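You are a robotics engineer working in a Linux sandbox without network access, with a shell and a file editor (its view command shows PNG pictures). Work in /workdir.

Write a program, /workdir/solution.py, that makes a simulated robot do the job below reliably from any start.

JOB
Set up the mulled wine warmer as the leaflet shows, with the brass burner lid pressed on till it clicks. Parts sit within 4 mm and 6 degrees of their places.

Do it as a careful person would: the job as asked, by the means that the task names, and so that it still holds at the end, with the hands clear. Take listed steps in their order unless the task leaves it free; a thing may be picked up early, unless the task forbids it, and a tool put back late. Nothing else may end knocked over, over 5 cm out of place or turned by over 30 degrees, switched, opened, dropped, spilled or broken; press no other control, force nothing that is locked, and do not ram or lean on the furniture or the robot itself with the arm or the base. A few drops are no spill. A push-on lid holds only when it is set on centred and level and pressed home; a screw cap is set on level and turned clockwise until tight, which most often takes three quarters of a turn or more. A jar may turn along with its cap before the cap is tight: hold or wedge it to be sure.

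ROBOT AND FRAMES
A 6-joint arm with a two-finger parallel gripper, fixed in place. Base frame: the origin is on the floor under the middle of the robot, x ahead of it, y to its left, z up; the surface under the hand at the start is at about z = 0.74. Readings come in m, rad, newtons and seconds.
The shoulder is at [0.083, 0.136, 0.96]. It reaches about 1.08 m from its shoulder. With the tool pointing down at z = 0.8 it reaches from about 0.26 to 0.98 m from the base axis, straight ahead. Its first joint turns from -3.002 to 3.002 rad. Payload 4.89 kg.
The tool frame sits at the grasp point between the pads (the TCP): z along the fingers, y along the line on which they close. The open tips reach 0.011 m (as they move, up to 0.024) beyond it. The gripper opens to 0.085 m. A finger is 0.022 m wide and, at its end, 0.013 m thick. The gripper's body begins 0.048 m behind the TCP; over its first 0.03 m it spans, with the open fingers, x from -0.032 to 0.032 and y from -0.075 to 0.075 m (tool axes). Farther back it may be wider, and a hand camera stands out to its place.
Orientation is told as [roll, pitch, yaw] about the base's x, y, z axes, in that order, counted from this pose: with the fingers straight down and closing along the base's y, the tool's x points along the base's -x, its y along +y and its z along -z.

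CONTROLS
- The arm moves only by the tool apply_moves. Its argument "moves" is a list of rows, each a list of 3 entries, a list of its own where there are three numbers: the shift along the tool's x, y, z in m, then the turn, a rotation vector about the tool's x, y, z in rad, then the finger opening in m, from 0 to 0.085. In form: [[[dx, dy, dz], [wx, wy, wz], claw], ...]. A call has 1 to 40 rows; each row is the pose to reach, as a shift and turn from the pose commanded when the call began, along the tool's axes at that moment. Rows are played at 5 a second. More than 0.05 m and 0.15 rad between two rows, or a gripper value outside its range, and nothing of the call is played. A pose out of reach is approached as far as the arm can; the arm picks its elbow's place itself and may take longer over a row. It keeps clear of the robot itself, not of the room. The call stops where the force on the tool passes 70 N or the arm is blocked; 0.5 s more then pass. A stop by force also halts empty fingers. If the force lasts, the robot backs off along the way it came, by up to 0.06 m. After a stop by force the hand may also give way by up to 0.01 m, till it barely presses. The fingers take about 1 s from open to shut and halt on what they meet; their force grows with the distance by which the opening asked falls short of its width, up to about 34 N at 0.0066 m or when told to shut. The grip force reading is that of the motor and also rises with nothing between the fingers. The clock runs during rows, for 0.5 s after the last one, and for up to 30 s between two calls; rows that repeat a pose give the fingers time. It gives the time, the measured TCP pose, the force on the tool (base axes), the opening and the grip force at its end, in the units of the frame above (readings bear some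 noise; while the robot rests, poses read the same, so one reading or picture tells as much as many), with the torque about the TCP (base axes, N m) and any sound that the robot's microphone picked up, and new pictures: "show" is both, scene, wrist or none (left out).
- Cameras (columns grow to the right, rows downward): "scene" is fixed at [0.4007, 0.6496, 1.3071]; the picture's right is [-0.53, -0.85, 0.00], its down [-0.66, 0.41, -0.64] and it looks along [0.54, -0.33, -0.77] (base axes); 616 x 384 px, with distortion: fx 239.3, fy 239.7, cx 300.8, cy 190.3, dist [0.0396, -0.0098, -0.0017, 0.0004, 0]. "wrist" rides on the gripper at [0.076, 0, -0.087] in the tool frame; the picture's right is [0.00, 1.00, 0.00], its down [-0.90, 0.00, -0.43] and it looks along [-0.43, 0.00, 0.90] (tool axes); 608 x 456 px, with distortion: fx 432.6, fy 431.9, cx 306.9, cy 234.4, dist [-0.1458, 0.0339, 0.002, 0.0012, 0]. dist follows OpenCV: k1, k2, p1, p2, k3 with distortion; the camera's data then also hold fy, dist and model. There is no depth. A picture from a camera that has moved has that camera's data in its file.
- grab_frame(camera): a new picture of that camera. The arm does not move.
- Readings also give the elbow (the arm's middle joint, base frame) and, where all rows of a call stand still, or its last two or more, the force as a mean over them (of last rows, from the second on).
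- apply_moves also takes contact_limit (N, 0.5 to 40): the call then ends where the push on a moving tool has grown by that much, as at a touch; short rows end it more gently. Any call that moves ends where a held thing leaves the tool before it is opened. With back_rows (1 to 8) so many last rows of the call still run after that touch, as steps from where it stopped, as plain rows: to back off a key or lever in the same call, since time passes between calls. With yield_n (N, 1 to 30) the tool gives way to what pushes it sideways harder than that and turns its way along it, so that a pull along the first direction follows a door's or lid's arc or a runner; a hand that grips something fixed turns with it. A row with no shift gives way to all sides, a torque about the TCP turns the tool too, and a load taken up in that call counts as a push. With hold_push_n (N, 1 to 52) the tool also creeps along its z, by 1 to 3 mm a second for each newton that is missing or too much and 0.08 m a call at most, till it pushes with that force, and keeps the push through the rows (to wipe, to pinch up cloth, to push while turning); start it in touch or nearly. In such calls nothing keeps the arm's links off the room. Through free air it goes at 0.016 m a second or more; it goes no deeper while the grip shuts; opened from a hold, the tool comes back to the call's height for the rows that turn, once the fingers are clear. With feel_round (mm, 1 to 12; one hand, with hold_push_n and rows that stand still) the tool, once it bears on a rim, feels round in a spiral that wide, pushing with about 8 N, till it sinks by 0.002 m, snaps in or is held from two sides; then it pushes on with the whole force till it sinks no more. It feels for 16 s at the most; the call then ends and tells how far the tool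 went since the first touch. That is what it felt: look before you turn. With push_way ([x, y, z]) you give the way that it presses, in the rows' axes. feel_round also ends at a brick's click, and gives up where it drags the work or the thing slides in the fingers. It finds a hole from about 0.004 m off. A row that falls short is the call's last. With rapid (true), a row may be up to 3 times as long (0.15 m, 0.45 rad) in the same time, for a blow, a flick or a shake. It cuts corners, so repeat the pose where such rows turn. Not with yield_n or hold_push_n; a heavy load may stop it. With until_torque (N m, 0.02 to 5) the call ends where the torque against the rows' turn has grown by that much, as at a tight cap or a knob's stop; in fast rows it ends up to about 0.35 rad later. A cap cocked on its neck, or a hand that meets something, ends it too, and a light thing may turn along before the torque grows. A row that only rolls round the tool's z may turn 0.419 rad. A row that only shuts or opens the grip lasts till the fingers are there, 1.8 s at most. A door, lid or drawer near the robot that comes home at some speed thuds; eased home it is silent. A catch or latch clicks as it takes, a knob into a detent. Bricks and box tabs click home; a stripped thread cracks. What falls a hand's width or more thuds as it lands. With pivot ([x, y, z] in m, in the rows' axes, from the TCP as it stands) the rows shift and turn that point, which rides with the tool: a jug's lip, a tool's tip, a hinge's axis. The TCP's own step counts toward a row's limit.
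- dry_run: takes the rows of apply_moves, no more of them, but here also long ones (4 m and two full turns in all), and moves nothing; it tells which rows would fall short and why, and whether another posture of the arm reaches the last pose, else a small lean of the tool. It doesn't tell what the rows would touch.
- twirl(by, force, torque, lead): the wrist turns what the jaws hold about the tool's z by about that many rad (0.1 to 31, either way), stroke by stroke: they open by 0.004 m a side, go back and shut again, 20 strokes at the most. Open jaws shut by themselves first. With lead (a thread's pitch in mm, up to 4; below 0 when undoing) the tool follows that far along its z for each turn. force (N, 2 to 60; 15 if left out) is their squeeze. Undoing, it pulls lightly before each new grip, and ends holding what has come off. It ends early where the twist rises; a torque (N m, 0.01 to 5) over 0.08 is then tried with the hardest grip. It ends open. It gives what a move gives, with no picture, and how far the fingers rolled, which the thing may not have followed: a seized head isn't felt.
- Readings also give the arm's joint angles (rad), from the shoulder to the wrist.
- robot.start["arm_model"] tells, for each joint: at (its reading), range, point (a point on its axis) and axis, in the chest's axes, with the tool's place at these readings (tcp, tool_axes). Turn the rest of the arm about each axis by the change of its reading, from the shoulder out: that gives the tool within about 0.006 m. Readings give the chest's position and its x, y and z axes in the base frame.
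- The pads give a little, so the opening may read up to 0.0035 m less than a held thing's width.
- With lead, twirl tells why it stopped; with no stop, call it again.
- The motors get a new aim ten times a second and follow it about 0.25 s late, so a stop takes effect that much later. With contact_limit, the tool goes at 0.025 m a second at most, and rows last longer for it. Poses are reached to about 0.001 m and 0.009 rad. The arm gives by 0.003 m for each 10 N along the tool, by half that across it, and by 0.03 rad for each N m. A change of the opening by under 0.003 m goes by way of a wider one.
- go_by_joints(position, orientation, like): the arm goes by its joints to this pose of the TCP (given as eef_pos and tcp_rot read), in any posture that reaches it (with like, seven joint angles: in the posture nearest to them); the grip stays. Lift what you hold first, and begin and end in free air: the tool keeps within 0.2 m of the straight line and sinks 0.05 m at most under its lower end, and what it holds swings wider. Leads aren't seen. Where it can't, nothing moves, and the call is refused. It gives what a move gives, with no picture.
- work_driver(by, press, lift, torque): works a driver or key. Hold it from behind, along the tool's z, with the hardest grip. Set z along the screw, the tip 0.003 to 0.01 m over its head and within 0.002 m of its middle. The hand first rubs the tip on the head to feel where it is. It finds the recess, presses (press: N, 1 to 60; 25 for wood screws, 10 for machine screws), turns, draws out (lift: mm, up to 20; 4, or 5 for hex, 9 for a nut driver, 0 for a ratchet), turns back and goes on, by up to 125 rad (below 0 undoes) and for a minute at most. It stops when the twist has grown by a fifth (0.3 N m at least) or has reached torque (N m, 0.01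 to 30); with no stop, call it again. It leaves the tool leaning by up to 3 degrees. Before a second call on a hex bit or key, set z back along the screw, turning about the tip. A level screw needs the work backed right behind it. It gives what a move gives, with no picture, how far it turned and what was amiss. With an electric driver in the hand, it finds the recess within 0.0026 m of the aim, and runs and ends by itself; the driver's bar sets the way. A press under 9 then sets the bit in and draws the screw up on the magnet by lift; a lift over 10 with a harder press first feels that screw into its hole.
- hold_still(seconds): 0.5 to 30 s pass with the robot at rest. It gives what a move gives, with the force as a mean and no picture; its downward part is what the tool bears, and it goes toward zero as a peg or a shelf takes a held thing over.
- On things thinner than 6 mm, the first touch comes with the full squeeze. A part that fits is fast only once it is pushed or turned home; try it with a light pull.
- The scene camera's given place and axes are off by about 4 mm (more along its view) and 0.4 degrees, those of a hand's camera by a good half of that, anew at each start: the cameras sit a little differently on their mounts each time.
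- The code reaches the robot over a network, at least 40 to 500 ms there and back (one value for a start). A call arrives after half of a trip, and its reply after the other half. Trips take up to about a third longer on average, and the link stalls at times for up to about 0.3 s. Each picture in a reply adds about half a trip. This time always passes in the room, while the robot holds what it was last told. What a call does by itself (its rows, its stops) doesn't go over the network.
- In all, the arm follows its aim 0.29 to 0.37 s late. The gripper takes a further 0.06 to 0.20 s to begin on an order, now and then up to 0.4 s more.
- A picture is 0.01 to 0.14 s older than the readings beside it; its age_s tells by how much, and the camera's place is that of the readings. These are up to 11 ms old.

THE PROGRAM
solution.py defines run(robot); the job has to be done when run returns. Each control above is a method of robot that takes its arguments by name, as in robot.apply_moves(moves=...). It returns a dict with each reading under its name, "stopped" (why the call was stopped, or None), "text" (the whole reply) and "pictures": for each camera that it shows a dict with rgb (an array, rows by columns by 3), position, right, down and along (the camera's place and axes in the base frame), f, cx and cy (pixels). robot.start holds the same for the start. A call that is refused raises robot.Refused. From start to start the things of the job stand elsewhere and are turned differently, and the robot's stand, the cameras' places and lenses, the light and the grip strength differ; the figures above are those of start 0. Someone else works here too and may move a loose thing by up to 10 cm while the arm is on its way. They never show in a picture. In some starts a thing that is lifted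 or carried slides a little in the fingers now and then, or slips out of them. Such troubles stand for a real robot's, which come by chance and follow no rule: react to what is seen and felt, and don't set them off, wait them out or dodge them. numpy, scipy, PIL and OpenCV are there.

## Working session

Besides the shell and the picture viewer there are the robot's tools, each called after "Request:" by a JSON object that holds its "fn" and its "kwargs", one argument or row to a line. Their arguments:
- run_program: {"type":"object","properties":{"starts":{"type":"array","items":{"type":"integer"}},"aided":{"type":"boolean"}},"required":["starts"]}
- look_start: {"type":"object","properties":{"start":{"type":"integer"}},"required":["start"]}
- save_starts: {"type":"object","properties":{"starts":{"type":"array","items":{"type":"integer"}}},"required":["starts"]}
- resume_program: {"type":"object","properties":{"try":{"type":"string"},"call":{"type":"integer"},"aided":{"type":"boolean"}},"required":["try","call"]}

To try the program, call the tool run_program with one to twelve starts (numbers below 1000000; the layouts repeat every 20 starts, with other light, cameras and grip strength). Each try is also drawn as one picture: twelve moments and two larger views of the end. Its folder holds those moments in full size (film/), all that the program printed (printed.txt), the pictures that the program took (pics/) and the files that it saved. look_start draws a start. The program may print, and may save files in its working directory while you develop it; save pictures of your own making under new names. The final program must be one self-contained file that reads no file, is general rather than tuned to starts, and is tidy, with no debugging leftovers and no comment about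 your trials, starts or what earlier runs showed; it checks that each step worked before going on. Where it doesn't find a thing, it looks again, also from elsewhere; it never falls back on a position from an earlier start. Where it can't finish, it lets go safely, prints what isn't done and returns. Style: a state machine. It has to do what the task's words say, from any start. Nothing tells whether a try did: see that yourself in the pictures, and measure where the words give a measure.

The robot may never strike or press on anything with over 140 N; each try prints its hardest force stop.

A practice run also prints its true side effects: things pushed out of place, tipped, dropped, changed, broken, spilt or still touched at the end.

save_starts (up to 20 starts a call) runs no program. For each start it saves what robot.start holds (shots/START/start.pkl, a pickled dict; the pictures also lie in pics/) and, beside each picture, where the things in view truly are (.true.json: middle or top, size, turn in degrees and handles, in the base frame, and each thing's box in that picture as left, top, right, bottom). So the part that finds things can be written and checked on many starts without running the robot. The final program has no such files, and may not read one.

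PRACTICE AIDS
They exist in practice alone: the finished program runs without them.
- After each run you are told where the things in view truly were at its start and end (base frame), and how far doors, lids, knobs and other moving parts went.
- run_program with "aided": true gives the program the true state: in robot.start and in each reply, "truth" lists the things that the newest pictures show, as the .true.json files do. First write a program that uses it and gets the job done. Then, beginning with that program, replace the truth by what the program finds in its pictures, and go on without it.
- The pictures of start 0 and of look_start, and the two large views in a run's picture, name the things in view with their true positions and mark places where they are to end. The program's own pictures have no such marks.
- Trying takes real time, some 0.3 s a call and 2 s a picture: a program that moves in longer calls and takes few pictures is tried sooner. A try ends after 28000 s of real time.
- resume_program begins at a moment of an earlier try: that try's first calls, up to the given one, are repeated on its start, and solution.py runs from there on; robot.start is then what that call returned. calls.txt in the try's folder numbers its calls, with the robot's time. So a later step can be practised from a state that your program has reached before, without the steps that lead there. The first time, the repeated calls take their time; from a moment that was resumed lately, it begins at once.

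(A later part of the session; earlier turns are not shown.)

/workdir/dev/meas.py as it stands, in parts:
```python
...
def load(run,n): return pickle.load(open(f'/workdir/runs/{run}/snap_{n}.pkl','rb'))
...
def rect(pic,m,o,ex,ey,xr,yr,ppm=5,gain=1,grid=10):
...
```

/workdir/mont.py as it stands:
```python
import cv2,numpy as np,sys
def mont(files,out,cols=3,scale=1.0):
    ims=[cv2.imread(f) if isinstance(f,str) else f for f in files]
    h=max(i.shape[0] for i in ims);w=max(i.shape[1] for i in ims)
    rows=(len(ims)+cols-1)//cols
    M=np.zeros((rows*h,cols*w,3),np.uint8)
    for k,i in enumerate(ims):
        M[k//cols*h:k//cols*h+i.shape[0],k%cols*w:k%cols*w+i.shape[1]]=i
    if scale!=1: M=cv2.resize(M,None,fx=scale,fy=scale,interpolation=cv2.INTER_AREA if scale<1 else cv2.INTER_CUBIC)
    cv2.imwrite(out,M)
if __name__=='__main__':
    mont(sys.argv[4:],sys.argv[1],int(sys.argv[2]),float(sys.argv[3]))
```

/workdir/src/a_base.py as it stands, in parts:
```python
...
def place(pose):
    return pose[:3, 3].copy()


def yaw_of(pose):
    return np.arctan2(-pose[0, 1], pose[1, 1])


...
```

Request:
{"fn": "run_program", "kwargs": {
  "starts": [20,21,22,23,24,25,26,27,28,29],
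  "aided": true
}}

```text
start 20: the program ran to its end; ended at 50 s after 30 calls; force stops 0; side effects: none; picture: runs/008_start20/film.png
truly, at the start (base frame, m): iron warmer stand middle [0.527, 0.148, 0.825], turned 91.0 degrees; fuel cup middle [0.633, -0.074, 0.757], turned 119.0 degrees; copper kettle middle [0.571, 0.544, 0.784], turned 140.0 degrees; spice basket middle [0.543, 0.0, 0.769], turned 68.0 degrees; sugar cradle middle [0.69, -0.226, 0.748], turned -43.0 degrees; sugar loaf middle [0.713, 0.119, 0.791], turned -86.0 degrees; brass burner lid middle [0.399, 0.03, 0.751], turned 148.0 degrees; leaflet middle [0.946, 0.175, 0.873], turned -81.0 degrees
truly, at the end (base frame, m): iron warmer stand middle [0.527, 0.148, 0.825], turned 91.0 degrees; fuel cup middle [0.633, -0.074, 0.757], turned 119.0 degrees; copper kettle middle [0.571, 0.544, 0.784], turned 140.0 degrees; spice basket middle [0.543, 0.0, 0.769], turned 68.0 degrees; sugar cradle middle [0.69, -0.226, 0.748], turned -43.0 degrees; sugar loaf middle [0.713, 0.119, 0.791], turned -86.0 degrees; brass burner lid middle [0.399, 0.03, 0.751], turned 148.0 degrees; leaflet middle [0.946, 0.175, 0.873], turned -81.0 degrees
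kettle None [-0.0002 -0.0003 -0.0008]
cup None [-0.0005 -0.0004  0.0021]
lid None [ 0.0011 -0.0004  0.0006]
basket None [-0.0004 -0.001  -0.0006]
cradle None [ 0.0002  0.0025 -0.0005]
loaf None [0.0004 0.0011 0.    ]
{'leaflet': ([0.946, 0.175, 0.873], -81.0)}

start 21: the program ran to its end; ended at 49 s after 29 calls; force stops 0; side effects: none; picture: runs/008_start21/film.png
truly, at the start (base frame, m): iron warmer stand middle [0.675, 0.204, 0.825], turned 5.0 degrees; fuel cup middle [0.5, -0.049, 0.757], turned -176.0 degrees; copper kettle middle [0.632, 0.425, 0.784], turned -146.0 degrees; spice basket middle [0.694, -0.223, 0.769], turned 88.0 degrees; sugar cradle middle [0.73, 0.01, 0.748], turned -73.0 degrees; sugar loaf middle [0.78, -0.228, 0.791], turned 175.0 degrees; brass burner lid middle [0.615, -0.189, 0.751], turned -120.0 degrees; leaflet middle [0.925, 0.092, 0.873], turned -87.0 degrees
truly, at the end (base frame, m): iron warmer stand middle [0.675, 0.204, 0.825], turned 5.0 degrees; fuel cup middle [0.5, -0.049, 0.757], turned -176.0 degrees; copper kettle middle [0.632, 0.425, 0.784], turned -146.0 degrees; spice basket middle [0.694, -0.223, 0.769], turned 88.0 degrees; sugar cradle middle [0.73, 0.01, 0.748], turned -73.0 degrees; sugar loaf middle [0.78, -0.228, 0.791], turned 175.0 degrees; brass burner lid middle [0.615, -0.189, 0.751], turned -120.0 degrees; leaflet middle [0.925, 0.092, 0.873], turned -87.0 degrees
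kettle None [ 0.0008 -0.0003  0.0014]
cup None [-0.0001 -0.0016  0.0011]
lid None [-0.0001  0.      0.001 ]
basket None [ 0.0001  0.0001 -0.0008]
cradle None [-0.0009 -0.0013  0.0002]
loaf None [0.0005 0.0012 0.    ]
{'leaflet': ([0.925, 0.092, 0.873], -87.0)}

start 22: the program ran to its end; ended at 43 s after 29 calls; force stops 0; side effects: none; picture: runs/008_start22/film.png
truly, at the start (base frame, m): iron warmer stand middle [0.461, -0.315, 0.825], turned -70.0 degrees; fuel cup middle [0.532, -0.521, 0.757], turned -125.0 degrees; copper kettle middle [0.714, -0.185, 0.784], turned 172.0 degrees; spice basket middle [0.299, -0.653, 0.769], turned -130.0 degrees; sugar cradle middle [0.43, -0.813, 0.748], turned 128.0 degrees; sugar loaf middle [0.451, -0.547, 0.791], turned -126.0 degrees; brass burner lid middle [0.349, -0.422, 0.751], turned 143.0 degrees
truly, at the end (base frame, m): iron warmer stand middle [0.461, -0.315, 0.825], turned -70.0 degrees; fuel cup middle [0.532, -0.521, 0.757], turned -125.0 degrees; spice basket middle [0.299, -0.653, 0.769], turned -130.0 degrees; sugar cradle middle [0.43, -0.813, 0.748], turned 128.0 degrees; sugar loaf middle [0.451, -0.547, 0.791], turned -126.0 degrees; brass burner lid middle [0.349, -0.422, 0.751], turned 143.0 degrees; leaflet middle [0.735, -0.649, 0.873], turned -144.0 degrees
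kettle None [-0.0002  0.0007  0.0022]
cup None [-0.0012 -0.0014  0.    ]
lid None [-0.0007  0.001   0.0015]
basket None [0.0001 0.     0.0013]
cradle None [-0.0003 -0.0006  0.0004]
loaf None [-0.0006  0.0009  0.    ]
{'leaflet': ([0.735, -0.649, 0.873], -144.0)}

start 23: the program ran to its end; ended at 45 s after 29 calls; force stops 0; side effects: none; picture: runs/008_start23/film.png
truly, at the start (base frame, m): iron warmer stand middle [0.78, -0.106, 0.825], turned 23.0 degrees; fuel cup middle [0.609, -0.47, 0.757], turned -48.0 degrees; copper kettle middle [0.933, -0.202, 0.784], turned -137.0 degrees; spice basket middle [0.42, -0.52, 0.769], turned -175.0 degrees; sugar cradle middle [0.549, -0.268, 0.748], turned 54.0 degrees; sugar loaf middle [0.622, -0.58, 0.791], turned 50.0 degrees; brass burner lid middle [0.772, -0.336, 0.751], turned -82.0 degrees
truly, at the end (base frame, m): iron warmer stand middle [0.78, -0.106, 0.825], turned 23.0 degrees; fuel cup middle [0.609, -0.47, 0.757], turned -48.0 degrees; copper kettle middle [0.933, -0.202, 0.784], turned -137.0 degrees; spice basket middle [0.42, -0.52, 0.769], turned -175.0 degrees; sugar cradle middle [0.549, -0.268, 0.748], turned 54.0 degrees; sugar loaf middle [0.622, -0.58, 0.791], turned 50.0 degrees; leaflet middle [0.888, -0.583, 0.873], turned -131.0 degrees
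kettle None [-0.0003 -0.0002 -0.0003]
cup None [-0.0009  0.0001 -0.0002]
lid None [ 0.0005 -0.0002 -0.0002]
basket None [-0.0003 -0.0003 -0.0004]
cradle None [ 0.0007  0.0006 -0.0005]
loaf None [-0.0002  0.001  -0.0002]
{'leaflet': ([0.888, -0.583, 0.873], -131.0)}

start 24: the program ran to its end; ended at 48 s after 29 calls; force stops 0; side effects: none; picture: runs/008_start24/film.png
truly, at the start (base frame, m): iron warmer stand middle [0.532, -0.439, 0.825], turned -149.0 degrees; fuel cup middle [0.355, -0.4, 0.757], turned -94.0 degrees; copper kettle middle [0.718, -0.223, 0.784], turned 87.0 degrees; spice basket middle [0.204, -0.44, 0.769], turned -16.0 degrees; sugar cradle middle [0.318, -0.592, 0.748], turned -146.0 degrees; sugar loaf middle [0.533, -0.816, 0.791], turned 83.0 degrees; brass burner lid middle [0.24, -0.761, 0.751], turned 84.0 degrees; brass stop sleeve middle [0.834, 0.177, 0.751], turned -135.0 degrees; palm knob middle [0.88, 0.11, 0.757], turned -45.0 degrees
truly, at the end (base frame, m): iron warmer stand middle [0.532, -0.439, 0.825], turned -149.0 degrees; fuel cup middle [0.355, -0.4, 0.757], turned -94.0 degrees; copper kettle middle [0.718, -0.223, 0.784], turned 87.0 degrees; spice basket middle [0.204, -0.44, 0.769], turned -16.0 degrees; sugar cradle middle [0.318, -0.592, 0.748], turned -146.0 degrees; sugar loaf middle [0.533, -0.816, 0.791], turned 83.0 degrees; brass burner lid middle [0.24, -0.761, 0.751], turned 84.0 degrees; leaflet middle [0.766, -0.647, 0.873], turned -146.0 degrees
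kettle None [-0.0015 -0.001   0.0011]
cup None [-0.0002 -0.0004  0.0003]
lid None [ 0.0004  0.0009 -0.0003]
basket None [0.0012 0.0003 0.0004]
cradle None [0.0001 0.0015 0.0008]
loaf None [ 0.     -0.0002  0.0003]
{'leaflet': ([0.766, -0.647, 0.873], -146.0)}

start 25: the program ran to its end; ended at 28 s after 28 calls; force stops 0; side effects: none; picture: runs/008_start25/film.png
truly, at the start (base frame, m): iron warmer stand middle [0.291, -0.568, 0.825], turned -66.0 degrees; fuel cup middle [0.11, -0.388, 0.757], turned 154.0 degrees; copper kettle middle [0.56, -0.489, 0.784], turned -139.0 degrees; spice basket middle [0.099, -0.747, 0.769], turned 27.0 degrees; sugar cradle middle [0.025, -0.633, 0.748], turned 157.0 degrees; sugar loaf middle [-0.123, -0.765, 0.791], turned -18.0 degrees; brass burner lid middle [0.057, -0.504, 0.751], turned 77.0 degrees
truly, at the end (base frame, m): iron warmer stand middle [0.291, -0.568, 0.825], turned -66.0 degrees; copper kettle middle [0.56, -0.489, 0.784], turned -139.0 degrees; spice basket middle [0.099, -0.747, 0.769], turned 27.0 degrees; sugar cradle middle [0.025, -0.633, 0.748], turned 157.0 degrees; sugar loaf middle [-0.123, -0.765, 0.791], turned -18.0 degrees; brass burner lid middle [0.057, -0.504, 0.751], turned 77.0 degrees; leaflet middle [0.305, -0.934, 0.873], turned 172.0 degrees
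kettle None [0. 0. 0.]
cup None [0. 0. 0.]
lid None [0. 0. 0.]
basket None [0. 0. 0.]
cradle None [0. 0. 0.]
loaf None [0. 0. 0.]
{'leaflet': ([0.305, -0.934, 0.873], 172.0)}

start 26: the program ran to its end; ended at 44 s after 29 calls; force stops 0; side effects: none; picture: runs/008_start26/film.png
truly, at the start (base frame, m): iron warmer stand middle [0.542, -0.333, 0.825], turned -39.0 degrees; fuel cup middle [0.386, -0.435, 0.757], turned -47.0 degrees; copper kettle middle [0.768, -0.193, 0.784], turned 66.0 degrees; spice basket middle [0.314, -0.497, 0.769], turned -136.0 degrees; sugar cradle middle [0.315, -0.627, 0.748], turned 37.0 degrees; sugar loaf middle [0.568, -0.534, 0.791], turned -27.0 degrees; brass burner lid middle [0.469, -0.659, 0.751], turned 141.0 degrees
truly, at the end (base frame, m): iron warmer stand middle [0.542, -0.333, 0.825], turned -39.0 degrees; fuel cup middle [0.386, -0.435, 0.757], turned -47.0 degrees; copper kettle middle [0.768, -0.193, 0.784], turned 66.0 degrees; sugar cradle middle [0.315, -0.627, 0.748], turned 37.0 degrees; sugar loaf middle [0.568, -0.534, 0.791], turned -27.0 degrees; brass burner lid middle [0.469, -0.659, 0.751], turned 141.0 degrees; leaflet middle [0.813, -0.536, 0.873], turned -136.0 degrees
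kettle None [ 0.      0.0015 -0.0001]
cup None [-0.0002 -0.0015  0.0015]
lid None [-0.0016 -0.0011 -0.0003]
basket None [-0.0007  0.001   0.0003]
cradle None [-0.0001  0.     -0.0002]
loaf None [-0.0002  0.0008  0.0007]
{'leaflet': ([0.813, -0.536, 0.873], -136.0)}

start 27: the program ran to its end; ended at 46 s after 29 calls; force stops 0; side effects: none; picture: runs/008_start27/film.png
truly, at the start (base frame, m): iron warmer stand middle [0.599, -0.244, 0.825], turned 70.0 degrees; fuel cup middle [0.405, -0.305, 0.757], turned -54.0 degrees; copper kettle middle [0.845, -0.135, 0.784], turned 112.0 degrees; spice basket middle [0.504, -0.611, 0.769], turned -162.0 degrees; sugar cradle middle [0.603, -0.509, 0.748], turned -168.0 degrees; sugar loaf middle [0.483, -0.709, 0.791], turned 50.0 degrees; brass burner lid middle [0.263, -0.465, 0.751], turned 55.0 degrees
truly, at the end (base frame, m): iron warmer stand middle [0.599, -0.244, 0.825], turned 70.0 degrees; copper kettle middle [0.845, -0.135, 0.784], turned 112.0 degrees; spice basket middle [0.504, -0.611, 0.769], turned -162.0 degrees; sugar cradle middle [0.603, -0.509, 0.748], turned -168.0 degrees; sugar loaf middle [0.483, -0.709, 0.791], turned 50.0 degrees
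kettle None [0.0011 0.0006 0.    ]
cup None [ 0.0001  0.0006 -0.0004]
lid None [-0.0002  0.0004  0.0007]
basket None [ 0.0005  0.0007 -0.0003]
cradle None [ 0.     -0.0005  0.0002]
loaf None [ 0.0002  0.     -0.0001]
{'leaflet': ([0.899, -0.581, 0.873], -133.0)}

start 28: the program ran to its end; ended at 46 s after 29 calls; force stops 0; side effects: none; picture: runs/008_start28/film.png
truly, at the start (base frame, m): iron warmer stand middle [0.51, -0.363, 0.825], turned 142.0 degrees; fuel cup middle [0.463, -0.659, 0.757], turned 147.0 degrees; copper kettle middle [0.807, -0.331, 0.784], turned 34.0 degrees; spice basket middle [0.523, -0.727, 0.769], turned 101.0 degrees; sugar cradle middle [0.599, -0.545, 0.748], turned -105.0 degrees; sugar loaf middle [0.587, -0.775, 0.791], turned -93.0 degrees; brass burner lid middle [0.346, -0.564, 0.751], turned -138.0 degrees
truly, at the end (base frame, m): iron warmer stand middle [0.51, -0.363, 0.825], turned 142.0 degrees; fuel cup middle [0.463, -0.659, 0.757], turned 147.0 degrees; copper kettle middle [0.807, -0.331, 0.784], turned 34.0 degrees; spice basket middle [0.523, -0.727, 0.769], turned 101.0 degrees; sugar cradle middle [0.599, -0.545, 0.748], turned -105.0 degrees; sugar loaf middle [0.587, -0.775, 0.791], turned -93.0 degrees; brass burner lid middle [0.346, -0.564, 0.751], turned -138.0 degrees; leaflet middle [0.867, -0.604, 0.873], turned -129.0 degrees
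kettle None [0.0008 0.0013 0.0021]
cup None [-0.0002  0.0003  0.0002]
lid None [ 0.002   0.0002 -0.0006]
basket None [ 0.0015  0.0016 -0.001 ]
cradle None [ 0.      0.0004 -0.0008]
loaf None [-0.0001  0.0006  0.0009]
{'leaflet': ([0.867, -0.604, 0.873], -129.0)}

start 29: the program ran to its end; ended at 42 s after 29 calls; force stops 0; side effects: none; picture: runs/008_start29/film.png
truly, at the start (base frame, m): iron warmer stand middle [0.552, -0.411, 0.825], turned 126.0 degrees; fuel cup middle [0.382, -0.425, 0.757], turned -40.0 degrees; copper kettle middle [0.774, -0.317, 0.784], turned -141.0 degrees; spice basket middle [0.37, -0.85, 0.769], turned -162.0 degrees; sugar cradle middle [0.424, -0.649, 0.748], turned -118.0 degrees; sugar loaf middle [0.354, -0.572, 0.791], turned -12.0 degrees; brass burner lid middle [0.472, -0.766, 0.751], turned -36.0 degrees
truly, at the end (base frame, m): iron warmer stand middle [0.552, -0.411, 0.825], turned 126.0 degrees; fuel cup middle [0.382, -0.425, 0.757], turned -40.0 degrees; copper kettle middle [0.774, -0.317, 0.784], turned -141.0 degrees; spice basket middle [0.37, -0.85, 0.769], turned -162.0 degrees; sugar cradle middle [0.424, -0.649, 0.748], turned -118.0 degrees; sugar loaf middle [0.354, -0.572, 0.791], turned -12.0 degrees; brass burner lid middle [0.472, -0.766, 0.751], turned -36.0 degrees
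kettle None [-0.0002 -0.0015 -0.0003]
cup None [ 0.0024  0.0006 -0.0005]
lid None [-0.0019 -0.0005 -0.0005]
basket None [ 0.0002 -0.0009  0.0002]
cradle None [-0.0005  0.      0.0003]
loaf None [-0.0001  0.0006  0.0004]
{'leaflet': ([0.796, -0.623, 0.873], -131.0)}
```

Request:
{"fn": "run_program", "kwargs": {
  "starts": [30,31,32,33,34,35,36,37,38,39],
  "aided": true
}}

```text
start 30: the program ran to its end; ended at 50 s after 29 calls; force stops 0; side effects: none; picture: runs/009_start30/film.png
truly, at the start (base frame, m): iron warmer stand middle [0.481, -0.387, 0.825], turned 129.0 degrees; fuel cup middle [0.349, -0.563, 0.757], turned 142.0 degrees; copper kettle middle [0.739, -0.286, 0.784], turned -142.0 degrees; spice basket middle [0.489, -0.581, 0.769], turned 64.0 degrees; sugar cradle middle [0.253, -0.521, 0.748], turned 46.0 degrees; sugar loaf middle [0.619, -0.522, 0.791], turned -16.0 degrees; brass burner lid middle [0.286, -0.688, 0.751], turned 9.0 degrees
truly, at the end (base frame, m): iron warmer stand middle [0.481, -0.387, 0.825], turned 129.0 degrees; fuel cup middle [0.349, -0.563, 0.757], turned 142.0 degrees; copper kettle middle [0.739, -0.286, 0.784], turned -142.0 degrees; spice basket middle [0.489, -0.581, 0.769], turned 64.0 degrees; sugar cradle middle [0.253, -0.521, 0.748], turned 46.0 degrees; sugar loaf middle [0.619, -0.522, 0.791], turned -16.0 degrees; brass burner lid middle [0.286, -0.688, 0.751], turned 9.0 degrees; leaflet middle [0.79, -0.624, 0.873], turned -149.0 degrees
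kettle None [-0.0003 -0.0014 -0.0001]
cup None [0.0001 0.     0.0003]
lid None [-0.001  -0.0001  0.0001]
basket None [ 0.0006 -0.0009 -0.0005]
cradle None [-0.0001 -0.0009  0.0011]
loaf None [ 0.0019 -0.0019 -0.0001]
{'leaflet': ([0.79, -0.624, 0.873], -149.0)}

start 31: the program ran to its end; ended at 44 s after 29 calls; force stops 0; side effects: none; picture: runs/009_start31/film.png
truly, at the start (base frame, m): iron warmer stand middle [0.501, -0.247, 0.825], turned 154.0 degrees; fuel cup middle [0.709, -0.247, 0.757], turned 58.0 degrees; copper kettle middle [0.778, -0.076, 0.784], turned -2.0 degrees; spice basket middle [0.406, -0.375, 0.769], turned 105.0 degrees; sugar cradle middle [0.44, -0.617, 0.748], turned -106.0 degrees; sugar loaf middle [0.543, -0.48, 0.791], turned -33.0 degrees; brass burner lid middle [0.672, -0.343, 0.751], turned -91.0 degrees
truly, at the end (base frame, m): iron warmer stand middle [0.501, -0.247, 0.825], turned 154.0 degrees; fuel cup middle [0.709, -0.247, 0.757], turned 58.0 degrees; copper kettle middle [0.778, -0.076, 0.784], turned -2.0 degrees; spice basket middle [0.406, -0.375, 0.769], turned 105.0 degrees; sugar cradle middle [0.44, -0.617, 0.748], turned -106.0 degrees; sugar loaf middle [0.543, -0.48, 0.791], turned -33.0 degrees; brass burner lid middle [0.672, -0.343, 0.751], turned -91.0 degrees; leaflet middle [0.85, -0.542, 0.873], turned -138.0 degrees
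kettle None [-0.0016  0.0014 -0.0002]
cup None [ 0.0005  0.0004 -0.0004]
lid None [ 0.0005 -0.0001  0.0002]
basket None [-0.0013  0.0004 -0.0007]
cradle None [ 0.0007 -0.0003  0.001 ]
loaf None [ 0.0001 -0.0008  0.0002]
{'leaflet': ([0.85, -0.542, 0.873], -138.0)}

start 32: the program ran to its end; ended at 45 s after 29 calls; force stops 0; side effects: none; picture: runs/009_start32/film.png
truly, at the start (base frame, m): iron warmer stand middle [0.596, 0.26, 0.825], turned -87.0 degrees; fuel cup middle [0.532, -0.082, 0.757], turned -64.0 degrees; copper kettle middle [0.55, 0.494, 0.784], turned 9.0 degrees; spice basket middle [0.646, -0.128, 0.769], turned -76.0 degrees; sugar cradle middle [0.44, 0.084, 0.748], turned -179.0 degrees; sugar loaf middle [0.636, 0.064, 0.791], turned 166.0 degrees; brass burner lid middle [0.472, 0.193, 0.751], turned 39.0 degrees
truly, at the end (base frame, m): iron warmer stand middle [0.596, 0.26, 0.825], turned -87.0 degrees; fuel cup middle [0.532, -0.082, 0.757], turned -64.0 degrees; copper kettle middle [0.55, 0.494, 0.784], turned 9.0 degrees; spice basket middle [0.646, -0.128, 0.769], turned -76.0 degrees; sugar cradle middle [0.44, 0.084, 0.748], turned -179.0 degrees; sugar loaf middle [0.636, 0.064, 0.791], turned 166.0 degrees; brass burner lid middle [0.472, 0.193, 0.751], turned 39.0 degrees; leaflet middle [0.93, 0.202, 0.873], turned -88.0 degrees
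kettle None [0.0006 0.0005 0.0001]
cup None [0.002  0.     0.0004]
lid None [0.0002 0.0002 0.0008]
basket None [0.0007 0.0008 0.    ]
cradle None [ 0.0006 -0.0004 -0.0003]
loaf None [ 0.0004  0.0018 -0.0003]
{'leaflet': ([0.93, 0.202, 0.873], -88.0)}

start 33: the program ran to its end; ended at 46 s after 29 calls; force stops 0; side effects: none; picture: runs/009_start33/film.png
truly, at the start (base frame, m): iron warmer stand middle [0.546, -0.286, 0.825], turned 139.0 degrees; fuel cup middle [0.764, -0.373, 0.757], turned 25.0 degrees; copper kettle middle [1.011, -0.196, 0.784], turned -32.0 degrees; spice basket middle [0.437, -0.658, 0.769], turned 172.0 degrees; sugar cradle middle [0.647, -0.485, 0.748], turned -89.0 degrees; sugar loaf middle [0.39, -0.582, 0.791], turned -119.0 degrees; brass burner lid middle [0.359, -0.402, 0.751], turned -141.0 degrees
truly, at the end (base frame, m): iron warmer stand middle [0.546, -0.286, 0.825], turned 139.0 degrees; fuel cup middle [0.764, -0.373, 0.757], turned 25.0 degrees; copper kettle middle [1.011, -0.196, 0.784], turned -32.0 degrees; spice basket middle [0.437, -0.658, 0.769], turned 172.0 degrees; sugar cradle middle [0.647, -0.485, 0.748], turned -89.0 degrees; sugar loaf middle [0.39, -0.582, 0.791], turned -119.0 degrees
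kettle None [-0.0029  0.0006 -0.0015]
cup None [-0.0004  0.0023  0.0009]
lid None [ 0.0008  0.0002 -0.0006]
basket None [-0.0005  0.0007  0.0002]
cradle None [-0.0009  0.0002 -0.0001]
loaf None [0.0009 0.0004 0.0001]
{'leaflet': ([0.863, -0.597, 0.873], -127.0)}

start 34: the program ran to its end; ended at 53 s after 29 calls; force stops 0; side effects: none; picture: runs/009_start34/film.png
truly, at the start (base frame, m): iron warmer stand middle [0.47, -0.342, 0.825], turned 133.0 degrees; fuel cup middle [0.278, -0.586, 0.757], turned -168.0 degrees; copper kettle middle [0.69, -0.204, 0.784], turned 145.0 degrees; spice basket middle [0.432, -0.703, 0.769], turned 139.0 degrees; sugar cradle middle [0.449, -0.566, 0.748], turned -31.0 degrees; sugar loaf middle [0.337, -0.731, 0.791], turned 37.0 degrees; brass burner lid middle [0.556, -0.804, 0.751], turned 24.0 degrees
truly, at the end (base frame, m): iron warmer stand middle [0.47, -0.342, 0.825], turned 133.0 degrees; fuel cup middle [0.278, -0.586, 0.757], turned -168.0 degrees; copper kettle middle [0.69, -0.204, 0.784], turned 145.0 degrees; spice basket middle [0.432, -0.703, 0.769], turned 139.0 degrees; sugar cradle middle [0.449, -0.566, 0.748], turned -31.0 degrees; sugar loaf middle [0.337, -0.731, 0.791], turned 37.0 degrees; brass burner lid middle [0.556, -0.804, 0.751], turned 24.0 degrees
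kettle None [0.0001 0.0003 0.0001]
cup None [0.0003 0.0004 0.0008]
lid None [ 0.0002  0.0003 -0.0005]
basket None [ 0.0004 -0.0012 -0.0003]
cradle None [0.0003 0.0004 0.0002]
loaf None [-0.0005  0.      0.0003]
{'leaflet': ([0.774, -0.603, 0.873], -147.0)}

start 35: the program ran to its end; ended at 45 s after 29 calls; force stops 0; side effects: none; picture: runs/009_start35/film.png
truly, at the start (base frame, m): iron warmer stand middle [0.474, 0.075, 0.825], turned 97.0 degrees; fuel cup middle [0.77, -0.22, 0.757], turned 55.0 degrees; copper kettle middle [0.621, 0.311, 0.784], turned -12.0 degrees; spice basket middle [0.506, -0.259, 0.769], turned 95.0 degrees; sugar cradle middle [0.626, -0.051, 0.748], turned 83.0 degrees; sugar loaf middle [0.653, -0.229, 0.791], turned -6.0 degrees; brass burner lid middle [0.457, -0.119, 0.751], turned -125.0 degrees
truly, at the end (base frame, m): iron warmer stand middle [0.474, 0.075, 0.825], turned 97.0 degrees; fuel cup middle [0.77, -0.22, 0.757], turned 55.0 degrees; copper kettle middle [0.621, 0.311, 0.784], turned -12.0 degrees; spice basket middle [0.506, -0.259, 0.769], turned 95.0 degrees; sugar cradle middle [0.626, -0.051, 0.748], turned 83.0 degrees; sugar loaf middle [0.653, -0.229, 0.791], turned -6.0 degrees; brass burner lid middle [0.457, -0.119, 0.751], turned -125.0 degrees; leaflet middle [0.946, 0.035, 0.873], turned -91.0 degrees
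kettle None [-0.0002  0.0006  0.002 ]
cup None [-0.002   0.0001  0.0004]
lid None [-0.0006  0.0003  0.0013]
basket None [0.0021 0.0005 0.0003]
cradle None [-0.0001  0.0012 -0.0008]
loaf None [ 0.0009 -0.0006  0.    ]
{'leaflet': ([0.946, 0.035, 0.873], -91.0)}

start 36: the program ran to its end; ended at 48 s after 29 calls; force stops 0; side effects: none; picture: runs/009_start36/film.png
truly, at the start (base frame, m): iron warmer stand middle [0.531, 0.23, 0.825], turned -59.0 degrees; fuel cup middle [0.469, 0.064, 0.757], turned -118.0 degrees; copper kettle middle [0.691, 0.563, 0.784], turned 101.0 degrees; spice basket middle [0.698, 0.074, 0.769], turned 72.0 degrees; sugar cradle middle [0.696, 0.227, 0.748], turned -80.0 degrees; sugar loaf middle [0.445, -0.048, 0.791], turned 106.0 degrees; brass burner lid middle [0.615, -0.101, 0.751], turned 36.0 degrees
truly, at the end (base frame, m): iron warmer stand middle [0.531, 0.23, 0.825], turned -59.0 degrees; fuel cup middle [0.469, 0.064, 0.757], turned -118.0 degrees; copper kettle middle [0.691, 0.563, 0.784], turned 101.0 degrees; spice basket middle [0.698, 0.074, 0.769], turned 72.0 degrees; sugar cradle middle [0.696, 0.227, 0.748], turned -80.0 degrees; sugar loaf middle [0.445, -0.048, 0.791], turned 106.0 degrees; brass burner lid middle [0.615, -0.101, 0.751], turned 36.0 degrees
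kettle None [ 0.0003 -0.001   0.0004]
cup None [ 0.     -0.0006 -0.0008]
lid None [-0.0011  0.0006 -0.0005]
basket None [-0.0001  0.0005  0.0005]
cradle None [0.0012 0.0006 0.0002]
loaf None [-0.0013  0.0012 -0.0015]
{'leaflet': ([0.921, 0.106, 0.873], -79.0)}

start 37: the program ran to its end; ended at 45 s after 29 calls; force stops 0; side effects: none; picture: runs/009_start37/film.png
truly, at the start (base frame, m): iron warmer stand middle [0.541, 0.097, 0.825], turned -140.0 degrees; fuel cup middle [0.735, 0.014, 0.757], turned -89.0 degrees; copper kettle middle [0.663, 0.419, 0.784], turned -163.0 degrees; spice basket middle [0.607, -0.166, 0.769], turned 119.0 degrees; sugar cradle middle [0.72, -0.332, 0.748], turned -44.0 degrees; sugar loaf middle [0.77, -0.074, 0.791], turned 14.0 degrees; brass burner lid middle [0.482, -0.077, 0.751], turned 71.0 degrees
truly, at the end (base frame, m): iron warmer stand middle [0.541, 0.097, 0.825], turned -140.0 degrees; fuel cup middle [0.735, 0.014, 0.757], turned -89.0 degrees; copper kettle middle [0.663, 0.419, 0.784], turned -163.0 degrees; spice basket middle [0.607, -0.166, 0.769], turned 119.0 degrees; sugar cradle middle [0.72, -0.332, 0.748], turned -44.0 degrees; sugar loaf middle [0.77, -0.074, 0.791], turned 14.0 degrees; brass burner lid middle [0.482, -0.077, 0.751], turned 71.0 degrees; leaflet middle [0.917, 0.147, 0.873], turned -91.0 degrees
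kettle None [ 0.0006 -0.001   0.0003]
cup None [ 0.0009 -0.0009  0.0009]
lid None [-0.0006  0.0022 -0.0009]
basket None [0.0004 0.0009 0.0015]
cradle None [-0.0014 -0.0018 -0.0015]
loaf None [-0.0004 -0.0008 -0.001 ]
{'leaflet': ([0.917, 0.147, 0.873], -91.0)}

start 38: the program ran to its end; ended at 47 s after 29 calls; force stops 0; side effects: none; picture: runs/009_start38/film.png
truly, at the start (base frame, m): iron warmer stand middle [0.345, -0.419, 0.825], turned 151.0 degrees; fuel cup middle [0.457, -0.612, 0.757], turned 2.0 degrees; copper kettle middle [0.66, -0.259, 0.784], turned -67.0 degrees; spice basket middle [0.193, -0.664, 0.769], turned 160.0 degrees; sugar cradle middle [0.534, -0.489, 0.748], turned -129.0 degrees; sugar loaf middle [0.287, -0.795, 0.791], turned -106.0 degrees; brass burner lid middle [0.325, -0.613, 0.751], turned 174.0 degrees; leaflet middle [0.731, -0.647, 0.873], turned -140.0 degrees
truly, at the end (base frame, m): iron warmer stand middle [0.345, -0.419, 0.825], turned 151.0 degrees; fuel cup middle [0.457, -0.612, 0.757], turned 2.0 degrees; spice basket middle [0.193, -0.664, 0.769], turned 160.0 degrees; sugar loaf middle [0.287, -0.795, 0.791], turned -106.0 degrees
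kettle None [-0.0002 -0.0002  0.0004]
cup None [ 0.0001 -0.0006 -0.0006]
lid None [ 0.0004 -0.0001  0.0009]
basket None [ 0.0013  0.0001 -0.0008]
cradle None [-0.0007  0.0014  0.0014]
loaf None [ 0.001  -0.0001 -0.0001]
{'leaflet': ([0.731, -0.647, 0.873], -140.0)}

start 39: the program ran to its end; ended at 49 s after 29 calls; force stops 0; side effects: none; picture: runs/009_start39/film.png
truly, at the start (base frame, m): iron warmer stand middle [0.498, 0.246, 0.825], turned -145.0 degrees; fuel cup middle [0.703, 0.32, 0.757], turned -131.0 degrees; copper kettle middle [0.579, 0.481, 0.784], turned -13.0 degrees; spice basket middle [0.621, 0.03, 0.769], turned 156.0 degrees; sugar cradle middle [0.647, -0.107, 0.748], turned 85.0 degrees; sugar loaf middle [0.707, 0.171, 0.791], turned 141.0 degrees; brass burner lid middle [0.698, 0.088, 0.751], turned -74.0 degrees
truly, at the end (base frame, m): iron warmer stand middle [0.498, 0.246, 0.825], turned -145.0 degrees; fuel cup middle [0.703, 0.32, 0.757], turned -131.0 degrees; copper kettle middle [0.579, 0.481, 0.784], turned -13.0 degrees; spice basket middle [0.621, 0.03, 0.769], turned 156.0 degrees; sugar cradle middle [0.647, -0.107, 0.748], turned 85.0 degrees; sugar loaf middle [0.707, 0.171, 0.791], turned 141.0 degrees; brass burner lid middle [0.698, 0.088, 0.751], turned -74.0 degrees; leaflet middle [0.924, 0.19, 0.873], turned -86.0 degrees
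kettle None [-0.0006  0.0002  0.001 ]
cup None [-0.0004  0.      0.0007]
lid None [0.     0.0001 0.0001]
basket None [0.0005 0.0007 0.    ]
cradle None [-0.0003 -0.0005  0.0003]
loaf None [ 0.0002  0.     -0.0001]
{'leaflet': ([0.924, 0.19, 0.873], -86.0)}
```

```bash
ls /workdir/runs
```

```text
002_start4
003_start0
004_start0
005_start0
006_start12
007_start12
008_start20
008_start21
008_start22
008_start23
008_start24
008_start25
008_start26
008_start27
008_start28
008_start29
009_start30
009_start31
009_start32
009_start33
009_start34
009_start35
009_start36
009_start37
009_start38
009_start39
```

```bash
cd /workdir; cat runs/008_start25/calls.txt | tr '\n' ';'; python3 - <<'E'
import pickle,numpy as np
exec(open('src/a_base.py').read())
for n in 'start pan0 pan1 pan2 pan3 pan4 cal0 cal1 kettle cup lid basket cradle loaf'.split():
    d=pickle.load(open(f'runs/008_start25/snap_{n}.pkl','rb'));print(n,place(d['hand']),np.degrees(yaw_of(d['hand'])).round(),d['hand'][:3,2].round(2))
print(pickle.load(open('shots/5/start.pkl','rb'))['text'])
E
```

```text
1 0.1 s grab_frame;2 0.4 s grab_frame;3 3.8 s apply_moves;4 4.0 s grab_frame;5 6.5 s apply_moves;6 6.7 s grab_frame;7 7.9 s apply_moves;8 8.1 s grab_frame;9 9.2 s apply_moves;10 9.4 s grab_frame;11 10.5 s apply_moves;12 10.7 s grab_frame;13 12.8 s apply_moves;14 12.9 s grab_frame;15 15.2 s apply_moves;16 15.3 s grab_frame;17 18.4 s apply_moves;18 18.6 s grab_frame;19 19.9 s apply_moves;20 20.1 s grab_frame;21 21.3 s apply_moves;22 21.5 s grab_frame;23 23.8 s apply_moves;24 23.9 s grab_frame;25 25.4 s apply_moves;26 25.6 s grab_frame;27 27.3 s apply_moves;28 27.5 s grab_frame;start [-0.1308 -0.3653  1.1014] -0.0 [ 0.  0. -1.]
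pan0 [ 0.2743 -0.5337  1.1604] 7.0 [ 0.21  0.03 -0.98]
pan1 [ 0.2734 -0.5339  1.1603] -43.0 [ 0.16 -0.15 -0.98]
pan2 [ 0.2725 -0.5345  1.16  ] -50.0 [ 0.14 -0.17 -0.98]
pan3 [ 0.2723 -0.5354  1.1604] -50.0 [ 0.14 -0.17 -0.98]
pan4 [ 0.2707 -0.5357  1.1605] -50.0 [ 0.14 -0.17 -0.98]
cal0 [ 0.2529 -0.4983  1.0207] -16.0 [ 0.03 -0.01 -1.  ]
cal1 [ 0.2641 -0.5822  1.    ] 27.0 [-0.  0. -1.]
kettle [ 0.5179 -0.5007  0.9996] -32.0 [ 0.  0. -1.]
cup [ 0.4981 -0.4977  1.0012] -32.0 [ 0.01  0.01 -1.  ]
lid [ 0.4833 -0.4992  0.9994] -33.0 [ 0.01  0.01 -1.  ]
basket [ 0.4347 -0.532   1.0002] -39.0 [ 0.01  0.01 -1.  ]
cradle [ 0.405  -0.5401  0.9999] -41.0 [ 0.01  0.01 -1.  ]
loaf [ 0.3148 -0.5787  0.9994] -50.0 [ 0.02  0.02 -1.  ]
time: 0.0
eef_pos: [0.4077, -0.2132, 1.0178]
tcp_rot: [0.0, 0.0, 0.0]
ft_force: [0.0, 0.7, 0.7]
ft_torque: [0.02, -0.01, 0.0]
opening: 0.0851
grip_force: 0.1
joint angles: [-0.885, -0.213, 0.0, 2.082, 1.869, 1.571, -0.885]
elbow: [0.0091, 0.0726, 1.3777]
chest position: [-0.0, 0.0001, 0.9602]
chest axes: [[1.0, 0.0, 0.0], [0.0, 1.0, 0.0], [0.0, 0.0, 1.0]]
```

View /workdir/runs/008_start25/film.png

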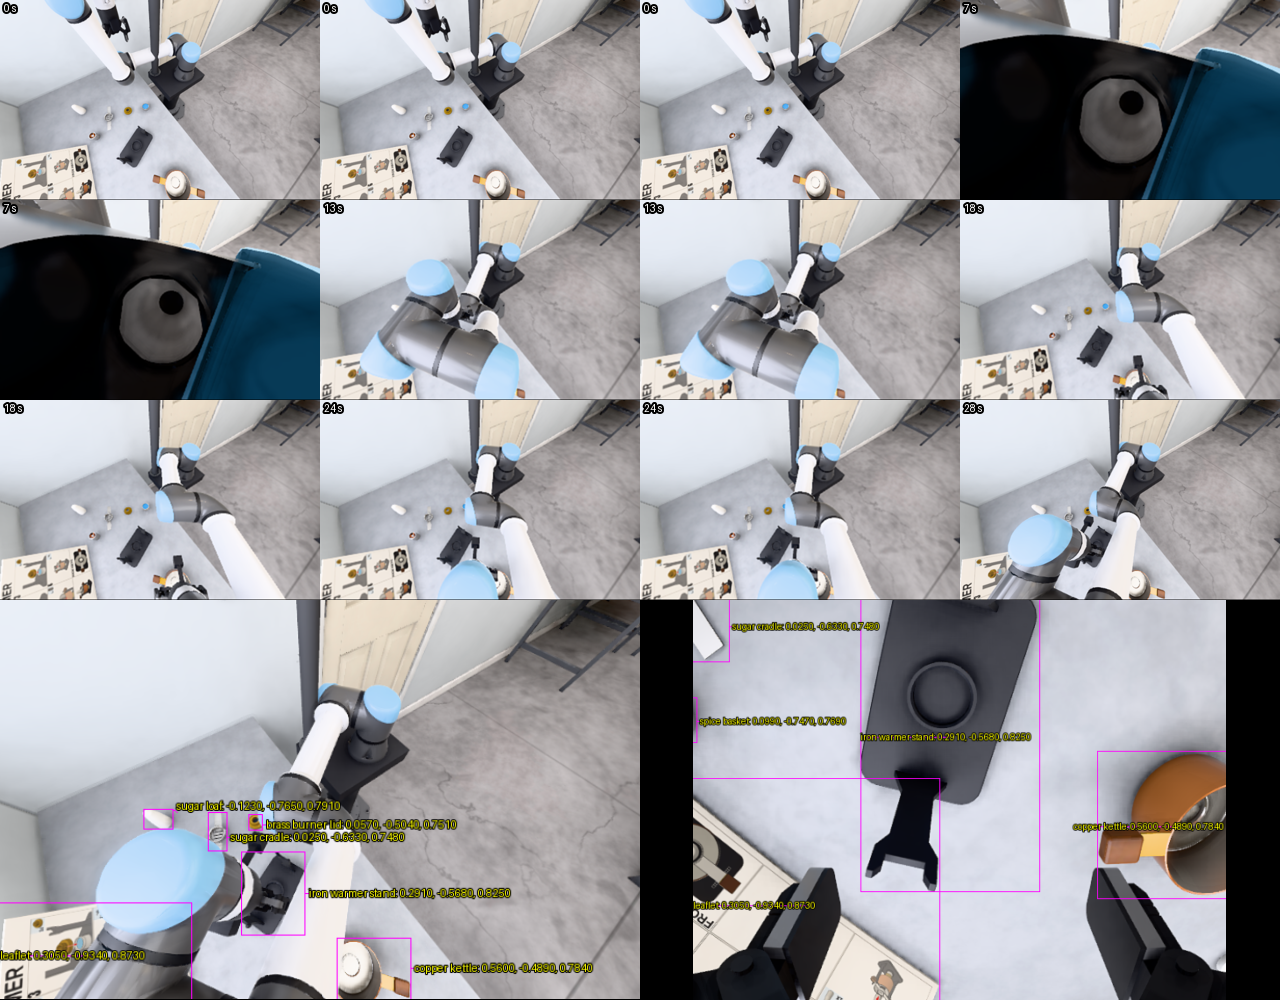

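Request:
{"fn": "save_starts", "kwargs": {
  "starts": [25,45,65,85,105,125,145,165,185,205,225,245,42,54,58,49,44,46,50,53]
}}

```text
shots/25: start.pkl, pics/000_scene.true.json, pics/000_wrist.true.json
shots/45: start.pkl, pics/000_scene.true.json, pics/000_wrist.true.json
shots/65: start.pkl, pics/000_scene.true.json, pics/000_wrist.true.json
shots/85: start.pkl, pics/000_scene.true.json, pics/000_wrist.true.json
shots/105: start.pkl, pics/000_scene.true.json, pics/000_wrist.true.json
shots/125: start.pkl, pics/000_scene.true.json, pics/000_wrist.true.json
shots/145: start.pkl, pics/000_scene.true.json, pics/000_wrist.true.json
shots/165: start.pkl, pics/000_scene.true.json, pics/000_wrist.true.json
shots/185: start.pkl, pics/000_scene.true.json, pics/000_wrist.true.json
shots/205: start.pkl, pics/000_scene.true.json, pics/000_wrist.true.json
shots/225: start.pkl, pics/000_scene.true.json, pics/000_wrist.true.json
shots/245: start.pkl, pics/000_scene.true.json, pics/000_wrist.true.json
shots/42: start.pkl, pics/000_scene.true.json, pics/000_wrist.true.json
shots/54: start.pkl, pics/000_scene.true.json, pics/000_wrist.true.json
shots/58: start.pkl, pics/000_scene.true.json, pics/000_wrist.true.json
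shots/49: start.pkl, pics/000_scene.true.json, pics/000_wrist.true.json
shots/44: start.pkl, pics/000_scene.true.json, pics/000_wrist.true.json
shots/46: start.pkl, pics/000_scene.true.json, pics/000_wrist.true.json
shots/50: start.pkl, pics/000_scene.true.json, pics/000_wrist.true.json
shots/53: start.pkl, pics/000_scene.true.json, pics/000_wrist.true.json
```

```bash
cd /workdir; python3 - <<'E'
import pickle,numpy as np,glob
for s in sorted(map(int,[g.split('/')[1] for g in glob.glob('shots/*')])):
    d=pickle.load(open(f'shots/{s}/start.pkl','rb'))
    if s>19 or s==5: print(s,d['eef_pos'],d['joint angles'],d['elbow'],d['pictures']['scene']['position'].round(2))
print(pickle.load(open('shots/25/start.pkl','rb'))['arm_model'])
E
```

```text
5 [0.4077, -0.2132, 1.0178] [-0.885, -0.213, 0.0, 2.082, 1.869, 1.571, -0.885] [0.0091, 0.0726, 1.3777] [0.4  0.65 1.47]
25 [-0.1308, -0.3653, 1.1014] [1.421, -1.578, 0.0, 1.412, -0.166, 1.571, 1.421] [-0.0116, -0.4171, 0.957] [ 0.4  -0.5   1.47]
42 [0.424, -0.365, 1.02] [-1.049, 0.059, 0.0, 1.829, 1.887, 1.571, -1.049] [0.0781, -0.0173, 1.3833] [ 0.4  -0.65  1.31]
44 [0.5516, -0.1001, 1.0814] [-0.471, -0.009, 0.0, 1.737, 1.728, 1.571, -0.471] [0.0602, 0.0072, 1.3835] [ 0.22 -0.5   1.47]
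45 [-0.1164, -0.767, 1.0485] [-1.967, 0.731, 0.0, 0.803, 1.534, 1.571, -1.967] [-0.0456, -0.263, 1.2758] [ 0.4  -0.5   1.47]
46 [0.498, -0.1247, 1.0848] [-0.576, -0.124, 0.0, 1.836, 1.71, 1.571, -0.578] [0.0185, 0.0366, 1.3829] [ 0.22 -0.65  1.47]
49 [0.3576, -0.3539, 1.0804] [-1.166, -0.105, 0.0, 1.831, 1.726, 1.571, -1.166] [0.0497, 0.0445, 1.3838] [ 0.22 -0.65  1.31]
50 [0.2995, -0.4113, 1.0507] [-1.33, -0.058, 0.0, 1.864, 1.806, 1.571, -1.33] [0.0637, 0.0262, 1.3842] [0.4  0.65 1.31]
53 [0.628, -0.144, 1.074] [-0.48, 0.197, 0.0, 1.531, 1.726, 1.571, -0.48] [0.1366, -0.0322, 1.3747] [ 0.22 -0.5   1.47]
54 [0.1993, -0.4479, 1.0586] [-1.559, -0.079, 0.0, 1.862, 1.784, 1.571, -1.559] [0.0665, 0.0363, 1.3839] [ 0.4  -0.65  1.47]
58 [0.1255, -0.5859, 1.0135] [-1.689, 0.237, 0.0, 1.637, 1.874, 1.571, -1.689] [0.0543, -0.0998, 1.3727] [ 0.22 -0.5   1.47]
65 [0.3032, -0.313, 0.9979] [-1.253, -0.225, 0.0, 2.147, 1.922, 1.573, -1.255] [0.0374, 0.0945, 1.3743] [ 0.22 -0.5   1.47]
85 [0.5266, -0.2666, 1.0177] [-0.771, 0.113, 0.0, 1.775, 1.888, 1.571, -0.771] [0.097, -0.0269, 1.3822] [ 0.05 -0.65  1.47]
105 [0.3695, -0.3934, 1.0204] [-1.175, 0.023, 0.0, 1.866, 1.888, 1.571, -1.175] [0.0715, -0.0083, 1.3849] [ 0.05 -0.65  1.47]
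125 [0.3374, -0.5041, 0.9986] [-1.302, 0.216, 0.0, 1.703, 1.92, 1.571, -1.302] [0.09, -0.0882, 1.3762] [ 0.05 -0.65  1.31]
145 [0.227, -0.5244, 1.0869] [-1.508, 0.106, 0.0, 1.6, 1.707, 1.571, -1.508] [0.0732, -0.0459, 1.3836] [ 0.4  -0.65  1.31]
165 [0.3438, -0.3389, 0.9964] [-1.18, -0.101, 0.0, 2.051, 1.948, 1.571, -1.182] [0.0509, 0.044, 1.3826] [ 0.05 -0.65  1.47]
185 [0.251, -0.5019, 1.0028] [-1.459, 0.124, 0.0, 1.803, 1.929, 1.571, -1.459] [0.0729, -0.0518, 1.3822] [ 0.05 -0.65  1.31]
205 [0.2128, -0.3765, 1.0189] [-1.52, -0.216, 0.0, 2.084, 1.866, 1.571, -1.52] [0.0631, 0.0934, 1.3756] [ 0.22 -0.65  1.47]
225 [0.2414, -0.4048, 1.0625] [-1.456, -0.145, 0.0, 1.911, 1.766, 1.571, -1.456] [0.059, 0.0622, 1.3785] [ 0.05 -0.65  1.31]
245 [0.247, -0.5037, 1.0344] [-1.468, 0.101, 0.0, 1.744, 1.845, 1.571, -1.468] [0.0699, -0.0415, 1.3818] [ 0.05 -0.65  1.31]
{'at': [1.4207, -1.5783, 0.0, 1.41232, -0.16598, 1.57097, 1.42105], 'range': [[-2.96706, 2.96706], [-1.65806, 1.95477], [0.0, 0.0], [0.03491, 2.86234], [-1.15192, 4.76475], [-2.96706, 2.96706], [-3.05433, 3.05433]], 'point': [[0.06, 0.0, 0.0], [-0.0764, 0.0206, 0.0], [-0.0764, 0.0206, 0.0], [-0.0105, -0.4192, -0.0032], [-0.0202, -0.4832, 0.3834], [-0.1458, -0.4642, 0.3834], [-0.1308, -0.3653, 0.2834]], 'axis': [[0.0, 0.0, 1.0], [-0.9887, 0.1496, 0.0], [0.0, 0.0, 0.0], [-0.9887, 0.1496, 0.0], [0.9887, -0.1496, 0.0], [-0.1496, -0.9887, 0.0], [0.0001, -0.0001, -1.0]], 'slides': [False, False, False, False, False, False, False], 'tcp': [-0.1308, -0.3653, 0.1414], 'tool_axes': [[-1.0, 0.0004, -0.0001], [0.0004, 1.0, -0.0001], [0.0001, -0.0001, -1.0]]}
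```

```bash
cd /workdir/dev; cat > m5.py <<'E'
from meas import *
pic=load('003_start0','l0')['pic'];m=np.array([.0021,-.0008,-.0003,-.0072,.0037,-.005])
a=np.radians(-81);ex=np.array([np.cos(a),np.sin(a),0]);ey=np.array([-np.sin(a),np.cos(a),0]);ez=np.array([0,0,1.])
o=np.array([.946,.175,.74])-ey*.0965
ims=[]
for t in (30,):
    t=np.radians(t);ims.append(rect(pic,m,o,ex,ez*np.cos(t)+ey*np.sin(t),(-240,240),(-20,330),2,1,20))
def L(r,n):
    d=load(r,n);return cv2.imdecode(d['pic']['rgb'],1)
cv2.imwrite('/tmp/b.png',ims[0])
mont([L(r,n) for r in ('008_start21','008_start28','009_start34','009_start37') for n in ('pan0','pan1','pan2','pan3','pan4')],'/tmp/a.png',5,.6)
E
python3 m5.py
```

```text
(no output)
```

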